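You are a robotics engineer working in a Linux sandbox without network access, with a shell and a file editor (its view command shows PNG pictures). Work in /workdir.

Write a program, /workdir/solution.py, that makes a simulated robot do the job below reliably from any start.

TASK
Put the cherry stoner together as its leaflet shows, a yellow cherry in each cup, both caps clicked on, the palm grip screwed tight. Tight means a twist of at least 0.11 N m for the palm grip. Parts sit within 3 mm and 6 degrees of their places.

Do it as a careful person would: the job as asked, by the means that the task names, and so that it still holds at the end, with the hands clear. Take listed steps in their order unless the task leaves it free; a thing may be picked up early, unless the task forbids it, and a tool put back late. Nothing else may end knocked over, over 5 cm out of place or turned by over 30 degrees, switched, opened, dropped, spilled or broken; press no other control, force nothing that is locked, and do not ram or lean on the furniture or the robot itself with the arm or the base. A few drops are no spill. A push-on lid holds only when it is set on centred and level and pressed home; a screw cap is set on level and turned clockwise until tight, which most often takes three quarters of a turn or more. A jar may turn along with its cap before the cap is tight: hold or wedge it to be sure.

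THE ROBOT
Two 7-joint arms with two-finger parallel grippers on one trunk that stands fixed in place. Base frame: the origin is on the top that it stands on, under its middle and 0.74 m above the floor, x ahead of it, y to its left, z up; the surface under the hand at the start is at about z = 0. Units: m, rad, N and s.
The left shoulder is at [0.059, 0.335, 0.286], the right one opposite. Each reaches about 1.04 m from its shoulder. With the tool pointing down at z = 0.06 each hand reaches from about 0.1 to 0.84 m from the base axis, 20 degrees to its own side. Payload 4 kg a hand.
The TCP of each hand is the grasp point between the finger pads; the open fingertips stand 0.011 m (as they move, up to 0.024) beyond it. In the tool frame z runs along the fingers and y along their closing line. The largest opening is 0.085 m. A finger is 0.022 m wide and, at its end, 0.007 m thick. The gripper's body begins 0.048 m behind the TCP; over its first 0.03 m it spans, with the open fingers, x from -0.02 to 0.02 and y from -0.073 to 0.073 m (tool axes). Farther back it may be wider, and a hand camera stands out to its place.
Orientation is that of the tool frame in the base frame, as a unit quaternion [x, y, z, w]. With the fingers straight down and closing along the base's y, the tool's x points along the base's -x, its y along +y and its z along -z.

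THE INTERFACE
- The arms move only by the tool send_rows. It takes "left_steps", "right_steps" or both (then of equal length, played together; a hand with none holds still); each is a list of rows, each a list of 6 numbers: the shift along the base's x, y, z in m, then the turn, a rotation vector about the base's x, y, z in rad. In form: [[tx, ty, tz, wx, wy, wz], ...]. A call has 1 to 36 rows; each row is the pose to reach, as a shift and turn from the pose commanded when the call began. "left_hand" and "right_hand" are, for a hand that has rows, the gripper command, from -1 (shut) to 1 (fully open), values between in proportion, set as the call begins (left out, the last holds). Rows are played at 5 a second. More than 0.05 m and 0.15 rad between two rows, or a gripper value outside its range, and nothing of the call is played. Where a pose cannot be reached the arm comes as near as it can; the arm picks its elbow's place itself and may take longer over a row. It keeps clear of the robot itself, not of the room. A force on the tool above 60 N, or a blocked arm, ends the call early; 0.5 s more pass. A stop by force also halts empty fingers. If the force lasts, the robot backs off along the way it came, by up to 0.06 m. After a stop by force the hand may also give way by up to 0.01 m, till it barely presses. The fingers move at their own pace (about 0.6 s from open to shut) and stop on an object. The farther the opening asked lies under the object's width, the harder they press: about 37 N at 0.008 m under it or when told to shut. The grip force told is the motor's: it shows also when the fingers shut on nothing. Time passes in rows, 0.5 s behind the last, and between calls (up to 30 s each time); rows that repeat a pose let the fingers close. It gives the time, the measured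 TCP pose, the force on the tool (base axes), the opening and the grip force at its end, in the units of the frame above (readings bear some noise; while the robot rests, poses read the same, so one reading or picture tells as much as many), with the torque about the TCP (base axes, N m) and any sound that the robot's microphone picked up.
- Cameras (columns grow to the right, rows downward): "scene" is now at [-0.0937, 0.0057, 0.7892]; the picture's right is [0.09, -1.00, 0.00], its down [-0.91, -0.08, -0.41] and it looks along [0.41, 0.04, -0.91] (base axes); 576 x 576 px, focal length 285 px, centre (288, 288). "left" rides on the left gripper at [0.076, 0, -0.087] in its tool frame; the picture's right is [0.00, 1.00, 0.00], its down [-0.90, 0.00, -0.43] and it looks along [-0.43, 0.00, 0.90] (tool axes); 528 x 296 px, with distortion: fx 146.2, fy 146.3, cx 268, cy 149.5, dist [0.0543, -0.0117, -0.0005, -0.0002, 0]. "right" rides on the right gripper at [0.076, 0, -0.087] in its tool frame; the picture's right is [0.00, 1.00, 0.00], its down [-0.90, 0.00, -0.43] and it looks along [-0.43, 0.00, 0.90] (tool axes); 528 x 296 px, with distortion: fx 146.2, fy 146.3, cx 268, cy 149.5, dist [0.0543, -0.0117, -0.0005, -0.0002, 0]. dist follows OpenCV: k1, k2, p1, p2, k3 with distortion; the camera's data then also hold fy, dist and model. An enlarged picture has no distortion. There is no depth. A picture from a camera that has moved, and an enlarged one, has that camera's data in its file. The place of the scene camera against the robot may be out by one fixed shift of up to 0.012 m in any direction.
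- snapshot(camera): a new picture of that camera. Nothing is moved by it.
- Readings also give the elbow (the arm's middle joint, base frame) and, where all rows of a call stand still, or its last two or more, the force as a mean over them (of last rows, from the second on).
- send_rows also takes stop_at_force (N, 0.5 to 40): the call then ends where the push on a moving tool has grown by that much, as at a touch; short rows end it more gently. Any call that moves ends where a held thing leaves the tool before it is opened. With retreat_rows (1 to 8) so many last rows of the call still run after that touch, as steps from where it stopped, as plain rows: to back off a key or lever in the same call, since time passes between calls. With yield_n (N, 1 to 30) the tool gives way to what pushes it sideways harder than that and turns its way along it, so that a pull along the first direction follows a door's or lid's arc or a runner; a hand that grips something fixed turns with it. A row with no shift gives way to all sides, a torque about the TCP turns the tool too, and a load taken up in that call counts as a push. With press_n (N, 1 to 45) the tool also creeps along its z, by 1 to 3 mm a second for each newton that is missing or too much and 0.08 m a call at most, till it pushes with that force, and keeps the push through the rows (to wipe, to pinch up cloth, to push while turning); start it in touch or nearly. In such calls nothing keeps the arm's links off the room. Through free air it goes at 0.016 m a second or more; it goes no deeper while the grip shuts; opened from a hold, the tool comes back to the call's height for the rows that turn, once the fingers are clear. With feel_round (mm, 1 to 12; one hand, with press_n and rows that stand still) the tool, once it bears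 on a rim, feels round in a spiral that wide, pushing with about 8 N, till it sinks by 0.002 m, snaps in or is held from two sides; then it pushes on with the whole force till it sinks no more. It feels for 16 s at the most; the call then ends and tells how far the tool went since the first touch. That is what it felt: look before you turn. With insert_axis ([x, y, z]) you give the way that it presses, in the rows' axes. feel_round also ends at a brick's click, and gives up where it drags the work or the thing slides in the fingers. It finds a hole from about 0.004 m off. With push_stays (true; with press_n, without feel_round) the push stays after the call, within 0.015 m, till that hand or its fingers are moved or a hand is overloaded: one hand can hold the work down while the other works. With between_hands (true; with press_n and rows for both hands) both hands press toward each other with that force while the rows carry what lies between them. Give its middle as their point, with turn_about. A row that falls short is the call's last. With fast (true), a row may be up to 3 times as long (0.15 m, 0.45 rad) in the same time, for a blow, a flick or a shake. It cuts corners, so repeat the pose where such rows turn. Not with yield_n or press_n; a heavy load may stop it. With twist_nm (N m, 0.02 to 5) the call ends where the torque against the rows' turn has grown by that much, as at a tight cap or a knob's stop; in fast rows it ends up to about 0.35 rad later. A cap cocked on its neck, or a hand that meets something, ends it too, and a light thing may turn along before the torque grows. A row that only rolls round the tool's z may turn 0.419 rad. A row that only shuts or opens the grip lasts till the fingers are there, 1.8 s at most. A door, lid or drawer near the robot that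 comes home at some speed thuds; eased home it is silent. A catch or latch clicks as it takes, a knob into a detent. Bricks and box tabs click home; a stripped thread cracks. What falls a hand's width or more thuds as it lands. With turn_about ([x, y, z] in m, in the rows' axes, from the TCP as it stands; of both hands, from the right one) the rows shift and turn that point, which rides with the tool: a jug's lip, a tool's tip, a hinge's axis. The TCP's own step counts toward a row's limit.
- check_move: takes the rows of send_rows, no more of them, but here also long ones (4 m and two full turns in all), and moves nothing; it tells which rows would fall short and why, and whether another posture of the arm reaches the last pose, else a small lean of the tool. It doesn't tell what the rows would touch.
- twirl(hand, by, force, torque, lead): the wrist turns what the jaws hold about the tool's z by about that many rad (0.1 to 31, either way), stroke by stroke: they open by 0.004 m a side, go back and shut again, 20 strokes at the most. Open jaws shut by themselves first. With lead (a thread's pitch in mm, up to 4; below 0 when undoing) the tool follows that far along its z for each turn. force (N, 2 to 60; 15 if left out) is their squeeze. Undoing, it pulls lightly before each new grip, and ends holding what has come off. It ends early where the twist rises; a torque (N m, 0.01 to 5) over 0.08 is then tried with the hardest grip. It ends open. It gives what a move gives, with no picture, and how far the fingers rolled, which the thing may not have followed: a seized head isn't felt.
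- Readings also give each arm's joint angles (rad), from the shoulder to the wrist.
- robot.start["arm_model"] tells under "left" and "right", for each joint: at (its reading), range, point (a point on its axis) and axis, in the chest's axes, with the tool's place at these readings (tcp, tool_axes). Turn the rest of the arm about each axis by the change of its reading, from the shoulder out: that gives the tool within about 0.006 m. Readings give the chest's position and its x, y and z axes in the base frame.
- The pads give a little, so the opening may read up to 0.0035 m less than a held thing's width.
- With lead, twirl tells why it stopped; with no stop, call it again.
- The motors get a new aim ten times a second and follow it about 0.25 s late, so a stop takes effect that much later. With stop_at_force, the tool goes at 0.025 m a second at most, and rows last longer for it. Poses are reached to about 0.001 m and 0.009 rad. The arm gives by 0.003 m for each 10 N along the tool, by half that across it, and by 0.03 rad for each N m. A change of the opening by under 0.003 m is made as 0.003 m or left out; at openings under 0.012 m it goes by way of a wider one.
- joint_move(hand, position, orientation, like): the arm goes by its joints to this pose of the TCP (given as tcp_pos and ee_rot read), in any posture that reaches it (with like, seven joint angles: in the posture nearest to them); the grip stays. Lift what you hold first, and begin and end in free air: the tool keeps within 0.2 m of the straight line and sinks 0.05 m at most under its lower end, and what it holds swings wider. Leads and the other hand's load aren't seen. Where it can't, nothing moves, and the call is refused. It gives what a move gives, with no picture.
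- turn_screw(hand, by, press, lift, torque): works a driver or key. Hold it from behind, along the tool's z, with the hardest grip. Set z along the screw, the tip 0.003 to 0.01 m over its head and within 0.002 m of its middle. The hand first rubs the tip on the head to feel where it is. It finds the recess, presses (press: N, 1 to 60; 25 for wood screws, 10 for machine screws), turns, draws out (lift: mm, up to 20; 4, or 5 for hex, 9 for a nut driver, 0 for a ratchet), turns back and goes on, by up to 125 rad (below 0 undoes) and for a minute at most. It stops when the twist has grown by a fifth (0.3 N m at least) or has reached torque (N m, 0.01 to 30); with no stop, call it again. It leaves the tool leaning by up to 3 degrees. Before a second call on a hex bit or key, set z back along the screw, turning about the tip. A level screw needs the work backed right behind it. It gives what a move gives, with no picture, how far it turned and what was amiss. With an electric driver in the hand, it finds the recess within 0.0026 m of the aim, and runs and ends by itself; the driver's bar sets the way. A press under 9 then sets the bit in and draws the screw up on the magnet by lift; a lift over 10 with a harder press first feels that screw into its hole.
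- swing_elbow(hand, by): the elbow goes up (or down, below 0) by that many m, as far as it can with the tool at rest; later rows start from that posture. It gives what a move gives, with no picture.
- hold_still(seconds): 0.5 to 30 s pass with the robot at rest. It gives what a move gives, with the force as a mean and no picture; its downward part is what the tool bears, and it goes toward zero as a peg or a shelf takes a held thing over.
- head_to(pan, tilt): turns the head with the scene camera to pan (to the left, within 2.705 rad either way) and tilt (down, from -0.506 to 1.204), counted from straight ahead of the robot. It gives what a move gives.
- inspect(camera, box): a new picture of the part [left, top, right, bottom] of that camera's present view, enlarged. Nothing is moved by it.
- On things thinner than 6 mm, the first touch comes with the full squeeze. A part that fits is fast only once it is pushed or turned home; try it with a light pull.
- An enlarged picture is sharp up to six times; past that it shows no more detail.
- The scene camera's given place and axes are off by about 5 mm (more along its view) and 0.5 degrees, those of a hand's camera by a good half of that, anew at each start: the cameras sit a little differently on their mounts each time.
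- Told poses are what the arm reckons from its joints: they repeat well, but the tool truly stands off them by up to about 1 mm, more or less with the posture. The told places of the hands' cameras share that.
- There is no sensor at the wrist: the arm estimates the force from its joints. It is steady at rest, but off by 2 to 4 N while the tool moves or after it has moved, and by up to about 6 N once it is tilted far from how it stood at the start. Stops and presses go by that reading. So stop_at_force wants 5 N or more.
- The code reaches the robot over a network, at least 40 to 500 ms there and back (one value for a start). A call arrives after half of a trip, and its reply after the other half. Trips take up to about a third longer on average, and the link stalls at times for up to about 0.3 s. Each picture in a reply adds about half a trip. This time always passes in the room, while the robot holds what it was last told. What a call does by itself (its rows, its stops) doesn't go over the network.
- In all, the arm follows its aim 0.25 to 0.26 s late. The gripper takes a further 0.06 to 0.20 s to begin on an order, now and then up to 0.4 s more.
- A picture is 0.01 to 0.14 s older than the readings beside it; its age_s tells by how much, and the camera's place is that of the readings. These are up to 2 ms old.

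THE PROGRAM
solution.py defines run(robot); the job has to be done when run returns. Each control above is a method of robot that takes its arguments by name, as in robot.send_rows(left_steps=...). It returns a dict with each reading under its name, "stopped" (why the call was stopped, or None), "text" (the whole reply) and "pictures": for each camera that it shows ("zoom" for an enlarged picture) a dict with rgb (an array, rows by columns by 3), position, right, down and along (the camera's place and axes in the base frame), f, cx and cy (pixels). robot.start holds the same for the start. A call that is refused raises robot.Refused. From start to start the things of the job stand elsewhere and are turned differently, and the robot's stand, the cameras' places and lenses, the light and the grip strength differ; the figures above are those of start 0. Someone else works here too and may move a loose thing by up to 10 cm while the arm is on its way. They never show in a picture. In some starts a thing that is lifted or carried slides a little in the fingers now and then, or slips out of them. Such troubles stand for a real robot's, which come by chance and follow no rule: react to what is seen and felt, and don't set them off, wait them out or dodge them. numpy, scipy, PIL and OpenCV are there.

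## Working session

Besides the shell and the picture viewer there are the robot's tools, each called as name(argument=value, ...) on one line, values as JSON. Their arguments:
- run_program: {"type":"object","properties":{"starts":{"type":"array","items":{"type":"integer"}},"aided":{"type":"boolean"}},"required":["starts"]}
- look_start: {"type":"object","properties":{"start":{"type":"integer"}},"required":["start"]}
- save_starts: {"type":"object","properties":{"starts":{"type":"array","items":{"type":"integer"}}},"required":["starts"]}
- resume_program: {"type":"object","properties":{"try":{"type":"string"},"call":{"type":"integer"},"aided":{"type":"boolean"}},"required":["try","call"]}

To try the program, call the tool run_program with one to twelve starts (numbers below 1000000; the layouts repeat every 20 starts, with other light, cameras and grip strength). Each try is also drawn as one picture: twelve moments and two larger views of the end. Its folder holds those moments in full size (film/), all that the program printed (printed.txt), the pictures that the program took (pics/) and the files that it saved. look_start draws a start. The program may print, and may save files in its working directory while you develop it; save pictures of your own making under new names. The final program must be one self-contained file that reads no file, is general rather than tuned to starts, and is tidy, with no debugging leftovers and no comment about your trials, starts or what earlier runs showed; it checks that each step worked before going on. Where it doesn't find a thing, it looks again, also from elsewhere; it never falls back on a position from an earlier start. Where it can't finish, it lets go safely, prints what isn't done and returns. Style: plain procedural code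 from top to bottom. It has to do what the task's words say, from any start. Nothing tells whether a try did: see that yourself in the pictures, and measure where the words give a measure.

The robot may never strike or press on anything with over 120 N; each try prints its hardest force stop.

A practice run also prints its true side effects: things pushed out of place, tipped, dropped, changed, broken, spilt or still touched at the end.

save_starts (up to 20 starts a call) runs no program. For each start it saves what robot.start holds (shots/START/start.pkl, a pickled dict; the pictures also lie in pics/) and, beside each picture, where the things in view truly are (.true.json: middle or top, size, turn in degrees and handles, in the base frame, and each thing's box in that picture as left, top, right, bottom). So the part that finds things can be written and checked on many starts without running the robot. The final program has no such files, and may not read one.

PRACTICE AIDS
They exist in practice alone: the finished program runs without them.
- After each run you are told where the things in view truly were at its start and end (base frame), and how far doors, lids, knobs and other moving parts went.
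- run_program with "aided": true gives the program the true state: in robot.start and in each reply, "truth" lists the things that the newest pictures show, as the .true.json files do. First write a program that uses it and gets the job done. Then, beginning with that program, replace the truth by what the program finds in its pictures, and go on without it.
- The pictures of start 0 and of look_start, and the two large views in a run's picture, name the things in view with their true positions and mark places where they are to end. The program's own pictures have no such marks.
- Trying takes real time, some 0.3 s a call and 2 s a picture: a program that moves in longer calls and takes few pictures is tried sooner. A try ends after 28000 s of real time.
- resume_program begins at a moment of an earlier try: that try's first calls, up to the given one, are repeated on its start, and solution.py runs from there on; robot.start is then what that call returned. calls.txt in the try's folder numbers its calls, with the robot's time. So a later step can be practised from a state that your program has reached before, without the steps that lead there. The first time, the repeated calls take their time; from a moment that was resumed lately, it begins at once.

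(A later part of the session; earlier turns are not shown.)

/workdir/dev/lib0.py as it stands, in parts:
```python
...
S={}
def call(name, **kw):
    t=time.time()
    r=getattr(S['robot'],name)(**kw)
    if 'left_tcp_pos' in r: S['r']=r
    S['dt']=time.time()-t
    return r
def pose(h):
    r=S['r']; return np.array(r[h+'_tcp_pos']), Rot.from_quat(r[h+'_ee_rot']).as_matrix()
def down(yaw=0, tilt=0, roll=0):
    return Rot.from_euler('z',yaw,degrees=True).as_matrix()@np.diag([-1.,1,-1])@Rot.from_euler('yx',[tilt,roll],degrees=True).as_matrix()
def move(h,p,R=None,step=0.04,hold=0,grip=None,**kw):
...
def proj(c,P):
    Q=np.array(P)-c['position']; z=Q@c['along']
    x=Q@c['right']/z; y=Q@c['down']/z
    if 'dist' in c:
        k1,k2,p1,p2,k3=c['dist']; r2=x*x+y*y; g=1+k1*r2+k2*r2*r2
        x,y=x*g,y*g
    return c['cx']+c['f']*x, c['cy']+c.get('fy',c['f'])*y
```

View /tmp/a.png

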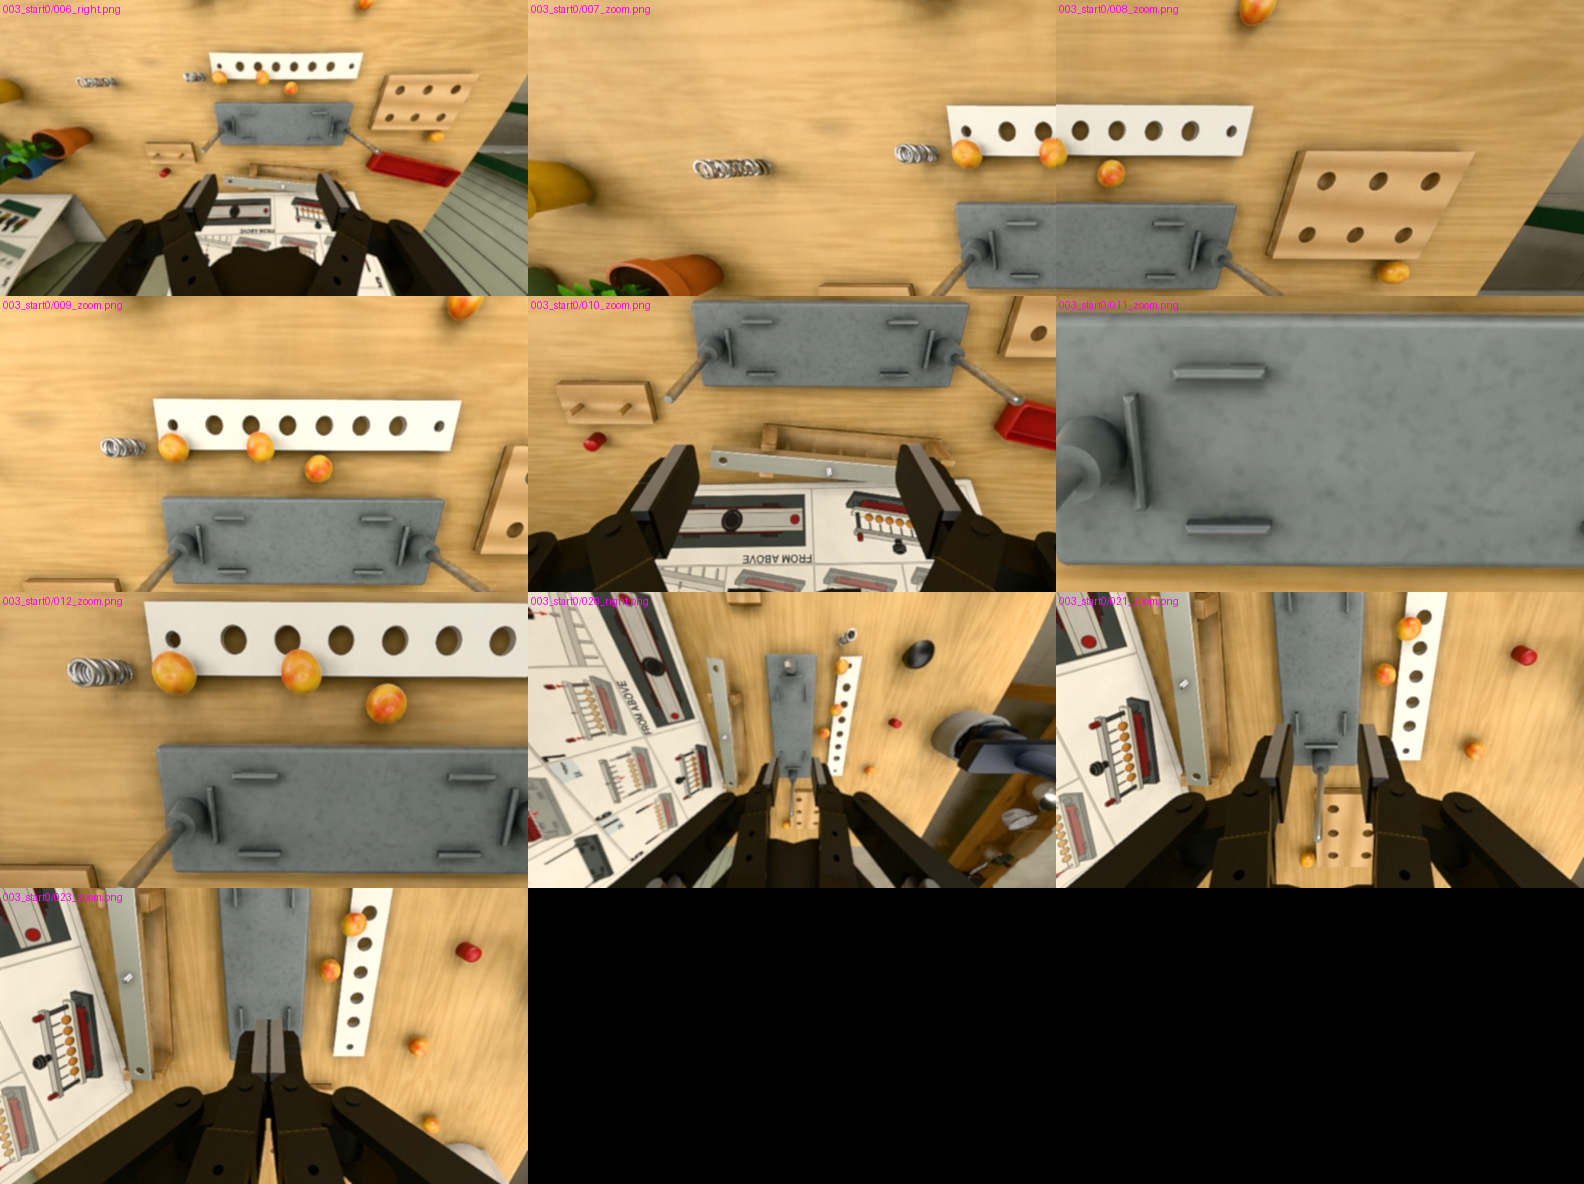

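View /workdir/runs/003_start0/pics/024_zoom.png

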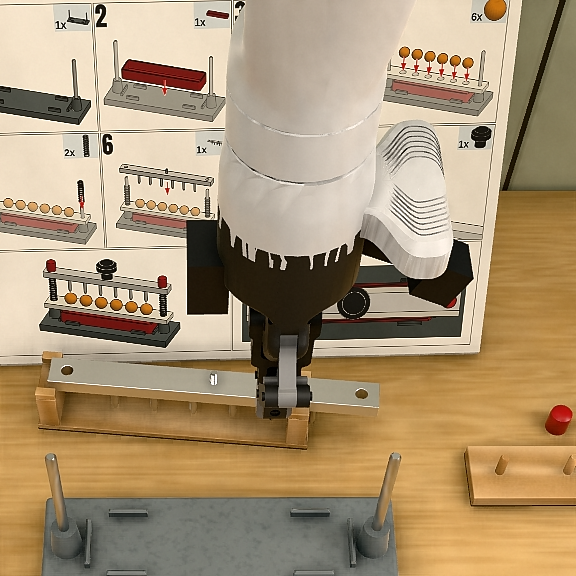

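```bash
cd /workdir; cat >> dev/lib0.py <<'EOF'
import builtins
LOG=open('log.txt','w')
def print(*a,**k): builtins.print(*a,file=LOG,flush=True,**k)
PICS={}
MR=np.array([[0,1,0],[-0.9021,0,-0.4315],[-0.4315,0,0.9021]])
def rawcam(h):
    c=dict(S['robot'].start['pictures'][h])
    if h=='scene': return S.get('scene',c)
    p,R=pose(h); c['position']=p+R@[0.076,0,-0.087]
    c['right'],c['down'],c['along']=MR@R.T
    return c
def zoom(h,P,rad,name):
    c=rawcam(h); P=np.array(P)
    pts=P+np.array([[i,j,k] for i in(-1,1) for j in (-1,1) for k in(-1,1)])*np.array(rad)
    u,v=proj(c,pts); H,W=c['rgb'].shape[:2]
    box=[int(max(0,u.min())),int(max(0,v.min())),int(min(W,u.max()+1)),int(min(H,v.max()+1))]
    r=call('inspect',camera=h,box=box); z=r['pictures']['zoom']
    z['cam']=h
    if h!='scene': z['tool']=pose(h)
    PICS[name]=z; pickle.dump(PICS,open('pics.pkl','wb'))
    return z
def view(h,P,dist,yaw,tilt=0,roll=0,ang=0):
    # puts P on the camera's line of sight, ang degrees above the axis
    R=down(yaw,tilt,roll); a=np.radians(25.56-ang)
    cam=np.array(P)-R@np.array([-np.sin(a),0,np.cos(a)])*dist
    p=cam-R@[0.076,0,-0.087]
    p0=pose(h)[0]; z=max(p0[2],p[2],0.2)
    if z>p0[2]+0.01: move(h,[p0[0],p0[1],z])
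    move(h,[p[0],p[1],z],R)
    if z>p[2]+0.002: move(h,p,R)
EOF
cat > dev/e2.py <<'EOF'
def run(robot):
    S['robot']=robot; S['r']=robot.start
    B=[0.358,-0.02,0.012]
    move('left',[0.3,0.45,0.3],down())
    for i,(yaw,tilt,d) in enumerate([(0,0,0.3),(0,-20,0.33),(0,20,0.3),(90,0,0.3),(90,20,0.3),(180,0,0.3),(180,-20,0.3)]):
        if yaw==180: h='right'
        view('right',B,d,yaw if yaw<180 else 150,tilt)
        zoom('right',B,[0.13,0.2,0],f'wide{i}')
        zoom('right',[0.358,-0.135,0.07],[0.04,0.04,0.07],f'postR{i}')
        zoom('right',[0.358,0.095,0.07],[0.04,0.04,0.07],f'postL{i}')
        zoom('right',B,[0.05,0.14,0],f'base{i}')
        zoom('right',[0.253,-0.02,0.01],[0.03,0.14,0],f'plate{i}')
        zoom('right',[0.486,-0.016,0.05],[0.03,0.14,0.02],f'bar{i}')
    for n,P,rad in (('spring',[0.283,-0.334,0.028],[0.015,0.015,0.032]),('cap',[0.48,-0.299,0.01],[0.015]*3),('grip',[0.149,-0.148,0.017],[0.025]*3)):
        for i,(yaw,tilt) in enumerate([(0,0),(90,0),(90,-30)] if n!='spring' else [(0,0),(90,0),(160,-30)]):
            if n=='grip' and i==2: yaw=160
            view('right',P,0.22,yaw,tilt)
            zoom('right',P,rad,f'{n}{i}')
    move('right',[0.35,-0.3,0.3],down())
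    for i,(yaw,tilt) in enumerate([(0,0),(0,20),(90,0)]):
        view('left',[0.463,0.284,0.012],0.22,yaw,tilt)
        zoom('left',[0.463,0.284,0.012],[0.05,0.11,0.01],f'tray{i}')
        zoom('left',[0.318,0.24,0.012],[0.06,0.09,0.01],f'chold{i}')
        zoom('left',[0.383,0.297,0.012],[0.016]*3,f'cherry{i}')
EOF
cat dev/lib0.py dev/e2.py > solution.py
```

```text
(no output)
```

run_program(starts=[0])

```text
start 0: the program ran to its end; ended at 102 s after 106 calls; force stops 0; side effects: none; picture: runs/004_start0/film.png
truly, at the start (base frame, m): stone tray middle [0.463, 0.284, 0.012], turned -103.0 degrees; cup plate middle [0.253, -0.02, 0.005], turned -90.0 degrees; yellow cherry middle [0.288, -0.007, 0.012], turned -93.0 degrees; yellow cherry middle [0.383, 0.297, 0.012], turned -138.0 degrees; yellow cherry middle [0.27, -0.06, 0.022], turned 40.0 degrees; yellow cherry middle [0.123, 0.23, 0.012], turned 119.0 degrees; yellow cherry middle [0.271, -0.134, 0.022], turned 75.0 degrees; yellow cherry middle [0.17, 0.094, 0.012], turned -156.0 degrees; return spring middle [0.283, -0.334, 0.028], turned -68.0 degrees; return spring middle [0.271, -0.173, 0.028], turned -133.0 degrees; punch bar middle [0.486, -0.016, 0.037], turned 84.0 degrees; post cap middle [0.142, -0.027, 0.01], turned -132.0 degrees; post cap middle [0.48, -0.299, 0.01], turned 25.0 degrees; palm grip middle [0.149, -0.148, 0.017], turned 62.0 degrees; cherry holder middle [0.318, 0.24, 0.007], turned -90.0 degrees; punch bar holder middle [0.49, 0.015, 0.023], turned -96.0 degrees
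truly, at the end (base frame, m): stone tray middle [0.463, 0.284, 0.012], turned -103.0 degrees; cup plate middle [0.253, -0.02, 0.005], turned -90.0 degrees; yellow cherry middle [0.288, -0.007, 0.012], turned -93.0 degrees; yellow cherry middle [0.383, 0.297, 0.012], turned -138.0 degrees; yellow cherry middle [0.27, -0.06, 0.022], turned 40.0 degrees; yellow cherry middle [0.123, 0.23, 0.012], turned 119.0 degrees; yellow cherry middle [0.271, -0.134, 0.022], turned 75.0 degrees; yellow cherry middle [0.17, 0.094, 0.012], turned -156.0 degrees; return spring middle [0.283, -0.334, 0.028], turned -68.0 degrees; return spring middle [0.271, -0.173, 0.028], turned -133.0 degrees; punch bar middle [0.486, -0.016, 0.037], turned 84.0 degrees; post cap middle [0.142, -0.027, 0.01], turned -132.0 degrees; post cap middle [0.48, -0.299, 0.01], turned 25.0 degrees; palm grip middle [0.149, -0.148, 0.017], turned 62.0 degrees; cherry holder middle [0.318, 0.24, 0.007], turned -90.0 degrees; punch bar holder middle [0.49, 0.015, 0.023], turned -96.0 degrees
```

```bash
cd /workdir; D=$(ls -d runs/* | tail -1); ls $D; cut -c1-150 $D/log.txt | awk '{print}' | head -70
```

```text
calls.txt
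film
film.png
log.txt
pics
pics.pkl
printed.txt
solution.py
move left [0.3  0.45 0.3 ] err [-0.6  0.5  0.2] [-6. -6.  2.] F [0.7, -0.3, -0.5] gap 0.0851 None t 3.4 []
move right [ 0.3046 -0.02    0.3003] err [-0.3632  0.      0.4   ] [-4. -2. -2.] F [1.1, -0.2, 1.8] gap 0.0851 None t 5.2 []
move right [ 0.3046 -0.02    0.1956] err [-0.3632  0.1    -1.0402] [-2.  2. -2.] F [0.0, -0.5, 0.4] gap 0.0851 None t 6.5 []
move right [ 0.2236 -0.02    0.2   ] err [ 0.7423 -0.1     1.1   ] [ 5.9111 -4.9146  1.0423] F [1.1, -0.7, 1.3] gap 0.0851 None t 10.0 []
move right [ 0.2236 -0.02    0.1873] err [ 0.2423  0.     -0.8937] [-2.3175  5.2841  1.6228] F [-0.3, -1.6, 1.8] gap 0.0851 None t 11.0 []
move right [ 0.2238 -0.02    0.2028] err [-0.1    -0.8     0.3582] [0. 0. 0.] F [0.6, 0.1, 1.0] gap 0.0851 None t 14.0 []
move right [ 0.3706 -0.02    0.2028] err [0.2055 0.2    0.2582] [6.949  0.626  4.8657] F [0.0, -0.5, 1.5] gap 0.0851 None t 15.9 []
move right [ 0.358  -0.0734  0.2031] err [ 0.1     0.4368 -0.8   ] [ 5.6577 -2.8288 -5.6577] F [0.4, -0.2, 0.7] gap 0.0851 None t 21.4 []
move right [ 0.358  -0.0734  0.1956] err [-0.1    -0.3632  0.2598] [-7.0721 -1.4144  2.8288] F [-0.1, -0.4, 1.6] gap 0.0851 None t 22.3 []
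move right [ 0.358  -0.0074  0.2028] err [ 0.4     0.2055 -0.0418] [ 2.2611  2.5399 -1.8839] F [0.7, -0.8, 1.9] gap 0.0851 None t 25.8 []
move right [ 0.4043 -0.0467  0.2028] err [-39.1776  30.9184  -1.2   ] [-245.0511 -148.2279 -827.0043] F [1.0, 0.7, 0.8] gap 0.0851 None t 29.4 []
move right [ 0.4043 -0.0467  0.1956] err [-39.4776  30.0184   5.9598] [-235.1209 -144.1693 -817.6836] F [1.2, 1.2, 1.1] gap 0.0851 None t 30.3 []
move right [ 0.4559 -0.0765  0.2016] err [-91.0806  59.8114   0.1   ] [-525.8268 -356.5265 -792.7093] F [1.3, 1.2, 1.1] gap 0.0851 None t 33.4 []
move right [ 0.4559 -0.0765  0.1663] err [-90.9806  58.6114  34.1111] [-515.2368 -355.7452 -784.4627] F [0.4, 0.4, 1.6] gap 0.0851 None t 34.4 []
move right [ 0.2641 -0.334   0.2004] err [-0.9797  0.1     0.5   ] [ 7.9999 -2.     -7.9999] F [1.6, 0.2, 0.8] gap 0.0851 None t 40.1 []
move right [ 0.2641 -0.334   0.1395] err [ 0.6203  0.2    -0.0695] [-6.  2.  6.] F [0.1, 0.8, 2.0] gap 0.0851 None t 41.2 []
move right [ 0.2647 -0.3338  0.2   ] err [-0.7 -0.4 -0.4] [ 4.0119 -3.9879  0.008 ] F [0.4, 0.0, 0.7] gap 0.0851 None t 42.7 []
move right [ 0.283  -0.3529  0.2   ] err [ 0.8    -0.1797  0.4   ] [ 2.8268 -8.4805  1.4134] F [-0.4, 0.5, 1.7] gap 0.0851 None t 46.1 []
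move right [ 0.283  -0.3529  0.1395] err [-0.4     0.1203 -0.5695] [-5.6577  2.8288 -2.8288] F [0.5, 0.3, 1.9] gap 0.0851 None t 47.2 []
move right [ 0.2826 -0.3528  0.2   ] err [-0.3  0.3  0.9] [ 1.4124 -1.4164  0.002 ] F [1.3, 0.0, 0.3] gap 0.0851 None t 48.7 []
move right [ 0.3508 -0.3587  0.2   ] err [-62.0708   5.8666   0.4   ] [ -418.1406  -291.6589 -1084.1693] F [-0.1, 0.6, 1.9] gap 0.0851 None t 49.8 []
move right [ 0.3508 -0.3587  0.1151] err [-62.8708   6.8666  84.3248] [ -418.5425  -293.7117 -1084.3829] F [1.0, 0.1, 2.1] gap 0.0851 None t 50.7 []
move right [ 0.4611 -0.299   0.2   ] err [ 0.3203  0.3    -0.2   ] [2. 0. 4.] F [0.3, 0.4, 1.5] gap 0.0851 None t 54.4 []
move right [ 0.4611 -0.299   0.1215] err [-0.3797  0.      0.1305] [ 0.  2. -2.] F [1.0, -0.1, 1.9] gap 0.0851 None t 55.9 []
move right [ 0.4607 -0.299   0.2   ] err [-0.1 -0.3  0.9] [ 1.998 -2.002 -0.002] F [0.3, -0.3, 1.2] gap 0.0851 None t 57.5 []
move right [ 0.48   -0.3179  0.2   ] err [-6.4     5.9203 -1.2   ] [  -1.4234   -7.117  -381.4711] F [1.6, -0.5, 1.0] gap 0.0851 None t 60.5 []
move right [ 0.48   -0.3179  0.1215] err [-6.5     6.8203 75.0305] [  -2.8443   -5.6886 -372.6055] F [0.9, -0.6, 1.8] gap 0.0851 None t 61.4 []
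move right [ 0.48   -0.3711  0.2   ] err [-7.5    59.4202 -3.5   ] [-510.2715   94.0676 -367.7292] F [0.5, -1.3, 2.5] gap 0.0851 None t 62.7 []
move right [ 0.48   -0.3711  0.0971] err [-7.4    58.7202 98.1248] [-504.6742   90.5384 -365.6652] F [1.0, -0.5, 1.9] gap 0.0851 None t 63.6 []
move right [ 0.1301 -0.148   0.2   ] err [-0.4797 -0.1     0.    ] [-2. -2.  4.] F [1.0, -0.6, 1.4] gap 0.0851 None t 66.9 []
move right [ 0.1301 -0.148   0.1285] err [-0.2797  0.2     0.8305] [ 0.  2. -6.] F [1.2, -0.2, 2.4] gap 0.0851 None t 68.4 []
move right [ 0.1298 -0.1478  0.2   ] err [ 0.1 -0.4 -1.1] [ 5.9999 -0.018  -0.006 ] F [0.2, 0.4, 0.0] gap 0.0851 None t 70.2 []
move right [ 0.149  -0.1669  0.2   ] err [-0.1     1.2203  0.2   ] [ 5.6537 -0.      7.0671] F [0.4, 0.6, 1.6] gap 0.0851 None t 73.5 []
move right [ 0.149  -0.1669  0.1285] err [ 0.     -0.2797  0.0305] [-9.9009 -1.4144 -5.6576] F [0.7, -1.4, 2.6] gap 0.0851 None t 74.6 []
move right [ 0.149  -0.1672  0.2   ] err [ 0.5 -0.4  0.1] [ 5.6616 -0.022  -1.4054] F [1.1, 0.4, 0.2] gap 0.0851 None t 76.1 []
move right [ 0.2168 -0.1727  0.2   ] err [-15.3708   1.0666   0.5   ] [ -90.7095  -69.5598 -257.4055] F [-0.2, -0.1, 1.5] gap 0.0851 None t 78.8 []
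move right [ 0.2168 -0.1727  0.1041] err [-16.5708   1.0666  94.6248] [ -90.5828  -72.0374 -255.1316] F [1.0, -0.5, 1.3] gap 0.0851 None t 79.8 []
move right [ 0.35 -0.3   0.3 ] err [ 0.5 -0.2  0. ] [ 2.  4. -4.] F [0.5, -0.7, 0.4] gap 0.0851 None t 84.9 []
move left [0.4441 0.284  0.2999] err [ 0.1203 -0.3    -0.4   ] [2. 2. 0.] F [0.0, 1.1, -1.4] gap 0.0851 None t 87.0 []
move left [0.4441 0.284  0.1235] err [-0.0797 -0.6    -0.0695] [ 0.  2. -2.] F [1.0, -1.1, 0.2] gap 0.0851 None t 88.7 []
move left [0.444  0.2834 0.2   ] err [0.4 0.3 0.5] [-0.002 -4.     2.   ] F [0.4, 1.3, -3.9] gap 0.0851 None t 90.9 []
move left [0.4833 0.284  0.2   ] err [ 0.4545 -0.3     0.8   ] [-5.9073  0.626   1.0416] F [0.0, 1.0, -0.9] gap 0.0851 None t 92.2 []
move left [0.4833 0.284  0.1232] err [-0.9455  0.1    -1.0182] [8.2237 0.626  0.5803] F [1.2, 1.3, -2.2] gap 0.0851 None t 93.5 []
move left [0.4824 0.2841 0.2   ] err [0.5 0.8 0.4] [ 0.004  -3.9393 -0.016 ] F [-1.0, -0.6, -1.8] gap 0.0851 None t 95.9 []
move left [0.463  0.2651 0.2   ] err [-0.6     0.1203 -0.1   ] [-0.     -2.8289 -2.8289] F [-1.3, 0.1, -1.5] gap 0.0851 None t 99.2 []
move left [0.463  0.2651 0.1235] err [ 0.5    -0.1797  0.3305] [-1.4144 -1.4144  2.8289] F [0.3, 0.0, -0.9] gap 0.0851 None t 100.3 []
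```

```bash
cd /workdir; cat > pk.py <<'EOF'
import pickle,sys,re
from PIL import Image, ImageDraw
def sheet(items,out,cols=3,scale=1.0):
    ims=[]
    for n,a in items:
        i=Image.fromarray(a); i=i.resize((int(i.width*scale),int(i.height*scale)),Image.LANCZOS)
        ImageDraw.Draw(i).text((3,3),n,fill=(255,0,255)); ims.append(i)
    w=max(i.width for i in ims); h=max(i.height for i in ims)
    M=Image.new('RGB',(w*cols,h*((len(ims)+cols-1)//cols)))
    for k,i in enumerate(ims): M.paste(i,((k%cols)*w,(k//cols)*h))
    M.save(out)
if __name__=='__main__':
    P=pickle.load(open(sys.argv[1]+'/pics.pkl','rb'))
    sheet([(n,p['rgb']) for n,p in P.items() if re.match(sys.argv[2],n)],'/tmp/a.png',int(sys.argv[3]),float(sys.argv[4]) if len(sys.argv)>4 else 1)
EOF
python3 pk.py runs/004_start0 'spring[01]|cap[01]|grip|post.[134]|tray[01]|cherry0|chold0|bar[02]|plate1' 3
```

```text
(no output)
```

View /tmp/a.png

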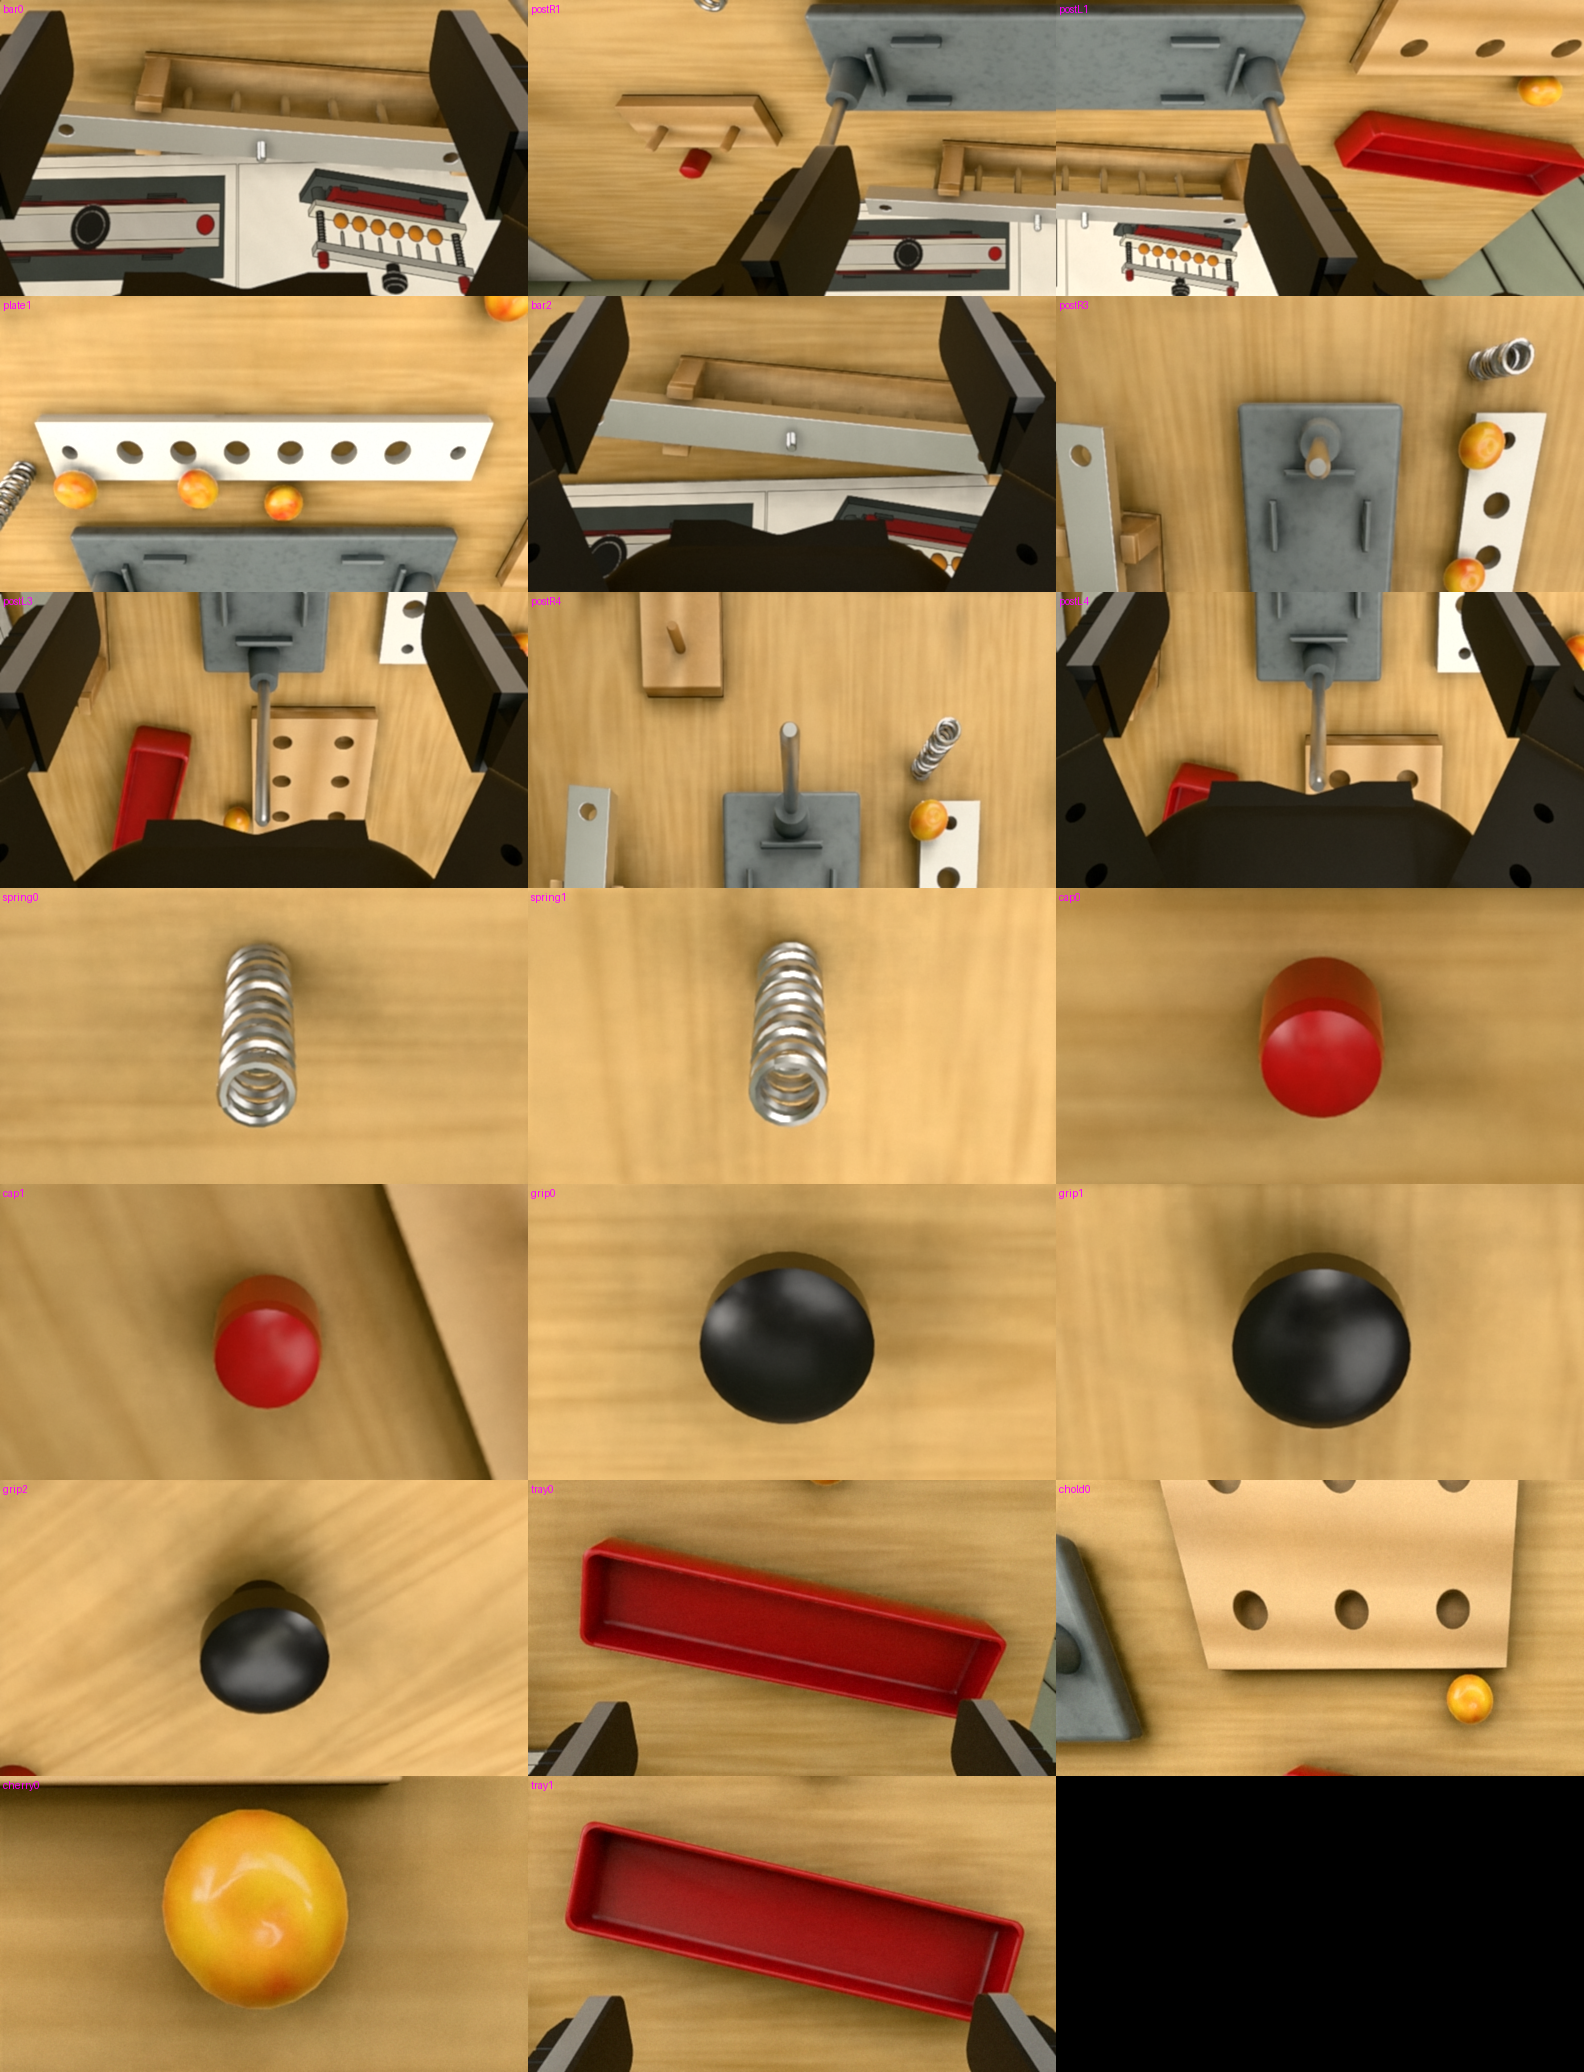

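```bash
cd /workdir; cat > dev/cal0.py <<'EOF'
import pickle,sys,time,itertools
import numpy as np, cv2
from scipy.optimize import least_squares
from scipy.spatial.transform import Rotation as Rot
np.set_printoptions(precision=3,suppress=True,linewidth=200)
P=pickle.load(open('runs/004_start0/pics.pkl','rb'))
def cam(p,m):
    A=np.array([p['right'],p['down'],p['along']]).T
    u,_,vt=np.linalg.svd(A); A=u@vt
    return p['position']+A@m[:3], A@Rot.from_rotvec(m[3:6]).as_matrix()
def proj(p,m,X):
    c,A=cam(p,m); Q=(X-c)@A
    return np.stack([p['cx']+p['f']*Q[...,0]/Q[...,2],p['cy']+p['f']*Q[...,1]/Q[...,2]],-1)
def back(p,m,uv,z=0):
    c,A=cam(p,m); d=np.c_[(uv[:,0]-p['cx'])/p['f'],(uv[:,1]-p['cy'])/p['f'],np.ones(len(uv))]@A.T
    return c+d*((z-c[2])/d[:,2])[:,None]
res=0.0008
xs=np.arange(0.1,0.6,res); ys=np.arange(-0.35,0.3,res)
G=np.stack([*np.meshgrid(xs,ys,indexing='ij'),np.zeros((len(xs),len(ys)))],-1)
def flat(p,m,z=0):
    uv=proj(p,m,G+[0,0,z]).astype(np.float32)-0.5
    im=cv2.remap(p['rgb'],uv[...,0],uv[...,1],cv2.INTER_LINEAR).astype(np.float32)
    ok=(im[...,0]>im[...,2]*1.35)&(im[...,0]>70)&(im[...,1]>0.62*im[...,0])
    g=np.log(im[...,1]+im[...,2]+10)
    h=cv2.GaussianBlur(g,(0,0),1.0)-cv2.GaussianBlur(g,(0,0),4)
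    ok&=np.abs(h)<0.06
    ok=cv2.erode(ok.astype(np.uint8),np.ones((13,13),np.uint8))>0
    return h,ok
if __name__=='__main__':
  names=[f'wide{i}' for i in range(6)]
  m=np.zeros(7)
  for it in range(3):
    F={n:flat(P[n],m,m[6]) for n in names}
    if it==2:
        cv2.imwrite('/tmp/a.png',np.hstack([np.clip(128+F[n][0]*F[n][1]*3000,0,255) for n in (names[0],names[3])]))
    M=[]
    for a,b in itertools.combinations(names,2):
        (ha,oa),(hb,ob)=F[a],F[b]; W=24; r=12 if it==0 else 3; L=[]
        for i in range(W+r,len(xs)-W-r,24):
            for j in range(W+r,len(ys)-W-r,24):
                if oa[i-W:i+W,j-W:j+W].mean()<0.95 or ob[i-W:i+W,j-W:j+W].mean()<0.95: continue
                C=cv2.matchTemplate(hb[i-W-r:i+W+r,j-W-r:j+W+r],ha[i-W:i+W,j-W:j+W],cv2.TM_CCOEFF_NORMED)
                k,l=np.unravel_index(C.argmax(),C.shape)
                if not(0<k<2*r and 0<l<2*r) or C[k,l]<0.6: continue
                g=np.array([C[k+1,l]-C[k-1,l],C[k,l+1]-C[k,l-1]])/2
                x=(C[k+1,l+1]+C[k-1,l-1]-C[k+1,l-1]-C[k-1,l+1])/4
                H=-np.array([[C[k+1,l]+C[k-1,l]-2*C[k,l],x],[x,C[k,l+1]+C[k,l-1]-2*C[k,l]]])
                if np.linalg.eigvalsh(H)[0]<=0.001: continue
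                d=np.linalg.solve(H,g)+[k-r,l-r]
                L.append([*(G[i,j]+[0,0,m[6]]),*(G[i,j]+[d[0]*res,d[1]*res,m[6]]),C[k,l],*np.linalg.eigvalsh(H)])
        if len(L)>3:
            L=np.array(L); M.append((a,b,proj(P[a],m,L[:,:3]),proj(P[b],m,L[:,3:6]),L))
    def f(m): return np.concatenate([(back(P[a],m,ua,m[6])-back(P[b],m,ub,m[6]))[:,:2].ravel()*1000 for a,b,ua,ub,_ in M]+[m[:3]/0.003,m[3:6]/0.005,m[6:]/0.001])
    m=least_squares(f,m,loss='soft_l1',f_scale=0.3,x_scale=0.001).x
    print(m*1000, np.median(np.abs(f(m))))
  for a,b,ua,ub,L in M:
    d=(back(P[a],m,ua,m[6])-back(P[b],m,ub,m[6]))[:,:2]*1000
    print(a,b,len(L),np.median(d,0),np.median(np.abs(d-np.median(d,0)),0),np.median(L[:,6:],0))
  np.save('dev/m0.npy',m)
EOF
time python3 dev/cal0.py
```

```text
[ 1.486 -1.509 -0.712 -5.001 -3.446  0.688  0.088] 0.1547263927354492
[ 1.342 -1.124 -2.47  -3.793 -3.454  0.643  0.15 ] 0.14875590634089164
[ 1.192 -1.092 -1.92  -3.628 -3.022  0.688  0.065] 0.14503088077855164
wide0 wide1 6 [-0.383  0.406] [0.02  0.215] [0.928 0.004 0.153]
wide0 wide2 5 [-0.123 -0.687] [0.045 0.151] [0.901 0.005 0.313]
wide0 wide5 6 [-0.124 -0.216] [0.018 0.535] [0.915 0.006 0.207]
wide1 wide3 4 [ 0.031 -0.012] [0.037 0.138] [0.911 0.006 0.149]
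wide1 wide5 6 [0.119 0.506] [0.104 0.277] [0.931 0.005 0.156]
wide2 wide5 8 [0.044 0.337] [0.032 0.332] [0.904 0.006 0.266]
wide3 wide4 53 [-0.101 -0.019] [0.056 0.32 ] [0.925 0.005 0.222]
wide3 wide5 41 [-0.055 -0.066] [0.048 0.453] [0.907 0.005 0.207]
wide4 wide5 38 [ 0.033 -0.31 ] [0.069 0.418] [0.926 0.006 0.202][ WARN:0@1.318] global loadsave.cpp:1063 imwrite_ Unsupported depth image for selected encoder is fallbacked to CV_8U.

real	0m1.709s
user	0m1.367s
sys	0m0.338s
```

View /tmp/a.png

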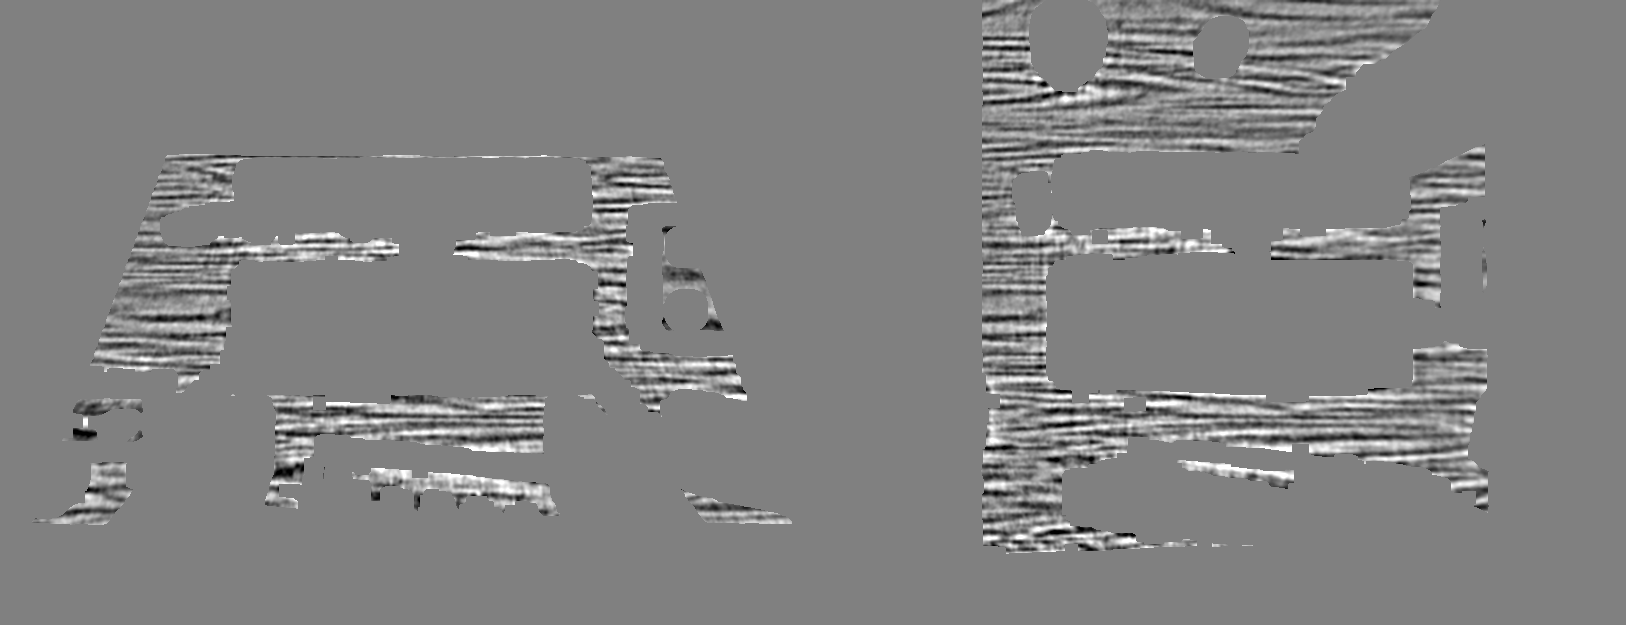

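```bash
cd /workdir; cat > dev/dims.py <<'EOF'
import sys; sys.path.insert(0,'dev'); sys.path.insert(0,'.')
from cal0 import *
from pk import sheet
m=np.load('dev/m0.npy')
def circ(c,r,n=24,a0=0,a1=2*np.pi):
    a=np.linspace(a0,a1,n,endpoint=False)
    return np.array(c)+r*np.c_[np.cos(a),np.sin(a),0*a], np.c_[-np.sin(a),np.cos(a),0*a]
def line(a,b,n=12):
    a=np.array(a);b=np.array(b);t=np.linspace(0.08,0.92,n)[:,None]
    return a+(b-a)*t, np.tile((b-a)/np.linalg.norm(b-a),(n,1))
def cat(L): return np.vstack([l[0] for l in L]),np.vstack([l[1] for l in L])
def rect(hx,hy,z,cx=0,cy=0): 
    C=[(cx+hx,cy+hy,z),(cx-hx,cy+hy,z),(cx-hx,cy-hy,z),(cx+hx,cy-hy,z)]
    return [line(C[i],C[(i+1)%4]) for i in range(4)]
def place(L,x,y,yaw):
    X,T=cat(L); R=Rot.from_euler('z',yaw).as_matrix()
    return X@R.T+[x,y,0],T@R.T
def fit(model,q,names,ranges=(5,3,2),show=1):
    q=np.array(q,float); q0=q.copy()
    for r in ranges:
        M=[]
        for n in names:
            p=P[n]; X,T=model(q,cam(p,m)[0]); u=proj(p,m,X); t=proj(p,m,X+T*1e-4)-u; t/=np.linalg.norm(t,axis=1)[:,None]; nn=np.c_[-t[:,1],t[:,0]]
            s=np.arange(-r-1,r+1.01,0.25); S=(u[:,None]+nn[:,None]*s[None,:,None]-0.5).astype(np.float32)
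            V=cv2.remap(p['rgb'].astype(np.float32),S[...,0],S[...,1],cv2.INTER_CUBIC,borderValue=(np.nan,)*3)
            g=np.linalg.norm(V[:,8:]-V[:,:-8],axis=2); ok=np.isfinite(g).all(1); g=np.nan_to_num(g)
            k=g.argmax(1); ok&=(k>0)&(k<g.shape[1]-1)&(g.max(1)>15)
            M.append((p,u+nn*s[4:-4][k][:,None],nn,ok))
        def f(q): return np.concatenate([(((proj(p,m,model(q,cam(p,m)[0])[0])-e)*nn).sum(1))[ok] for p,e,nn,ok in M]+[(q-q0)*10])
        q=least_squares(f,q,loss='cauchy',f_scale=0.4,x_scale=0.001).x
    print(q*1000, np.median(np.abs(f(q))))
    for n in names[:show]:
        p=P[n]; im=p['rgb'].copy()
        for u in proj(p,m,model(q,cam(p,m)[0])[0]): cv2.circle(im,(int(u[0]),int(u[1])),0,(0,0,255),-1)
        OUT.append((n,im))
    return q
OUT=[]
def sil(c,r,z0,z1,eye):
    d=eye[:2]-np.array(c); D=np.linalg.norm(d); a=np.arctan2(d[1],d[0]); b=np.arccos(min(1,r/D))
    return [line([c[0]+r*np.cos(a+s*b),c[1]+r*np.sin(a+s*b),z0],[c[0]+r*np.cos(a+s*b),c[1]+r*np.sin(a+s*b),z1]) for s in(1,-1)]
if __name__=='__main__':
    print('plate x y yaw hx hy z post rpost pitch rcup')
    fit(lambda q,e: place(rect(q[3],q[4],q[5])+[circ([s*q[6],0,q[5]],q[7]) for s in(-1,1)]+[circ([(k-2.5)*q[8],0,q[5]],q[9]) for k in range(6)],*q[:3]),[.253,-.02,np.pi/2,.13,.019,.01,.115,.005,.031,.008],['plate0','plate1','plate2','plate3','plate4','wide3'],(6,4,3,2))
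    print('bar x y yaw hx hy z post rpost')
    fit(lambda q,e: place(rect(q[3],q[4],q[5])+[circ([s*q[6],0,q[5]],q[7]) for s in(-1,1)],*q[:3]),[.486,-.016,np.radians(84),.13,.012,.054,.115,.005],['bar0','bar3','bar4','postR3','postR4','postR1','postL1','bar2'],(6,4,3,2),2)
    print('base x y yaw hx hy z')
    fit(lambda q,e: place(rect(q[3],q[4],q[5]),*q[:3]),[.358,-.02,np.pi/2,.135,.045,.012],['base0','base1','base2','base3','base4'],(4,3,2))
    print('post x y r ztop rtop rboss zboss')
    fit(lambda q,e: cat([circ([q[0],q[1],q[3]],q[4]),circ([q[0],q[1],q[6]],q[5])]+sil(q[:2],q[2],0.05,0.128,e)),[.358,-.135,.004,.136,.0025,.009,.04],['postR3','postR4','postR0','postR2'],(6,4,3,2),3)
    print('spring x y z rout rin')
    fit(lambda q,e: cat([circ([q[0],q[1],q[2]],q[3]),circ([q[0],q[1],q[2]],q[4])]),[.283,-.334,.056,.007,.005],['spring0','spring1'],(6,4,3,2))
    print('cap x y r ztop rtop')
    fit(lambda q,e: cat([circ([q[0],q[1],q[3]],q[4])]+sil(q[:2],q[2],0.002,0.016,e)),[.48,-.299,.009,.019,.008],['cap0','cap1'],(6,4,3,2))
    print('grip x y r ztop')
    fit(lambda q,e: cat([circ([q[0],q[1],q[3]],q[2],48)]),[.149,-.148,.02,.028],['grip0','grip1','grip2'],(8,4,3,2))
    sheet(OUT,'/tmp/a.png',3)
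EOF
time python3 dev/dims.py
```

```text
plate x y yaw hx hy z post rpost pitch rcup
[ 254.728  -20.328 1571.333  128.797   19.069    9.359  114.72     4.281   31.652    7.523] 0.24623220610358715
bar x y yaw hx hy z post rpost
[ 484.292  -16.335 1470.058  128.197   12.041   50.889  114.588    4.655] 0.267253363235498
base x y yaw hx hy z
[ 357.846  -20.328 1571.415  132.158   43.336   15.743] 0.3144559325732135
post x y r ztop rtop rboss zboss
[ 358.501 -134.611    3.886  134.164    2.583    9.425   43.464] 0.24447189788092152
spring x y z rout rin
[ 283.159 -333.845   54.814    6.22     4.945] 0.44763991618499155
cap x y r ztop rtop
[ 480.455 -298.936    8.854   17.992    8.34 ] 0.2670275465670438
grip x y r ztop
[ 149.139 -148.311   19.508   29.026] 0.24155131635090984
real	0m3.181s
user	0m3.892s
sys	0m0.087s
```

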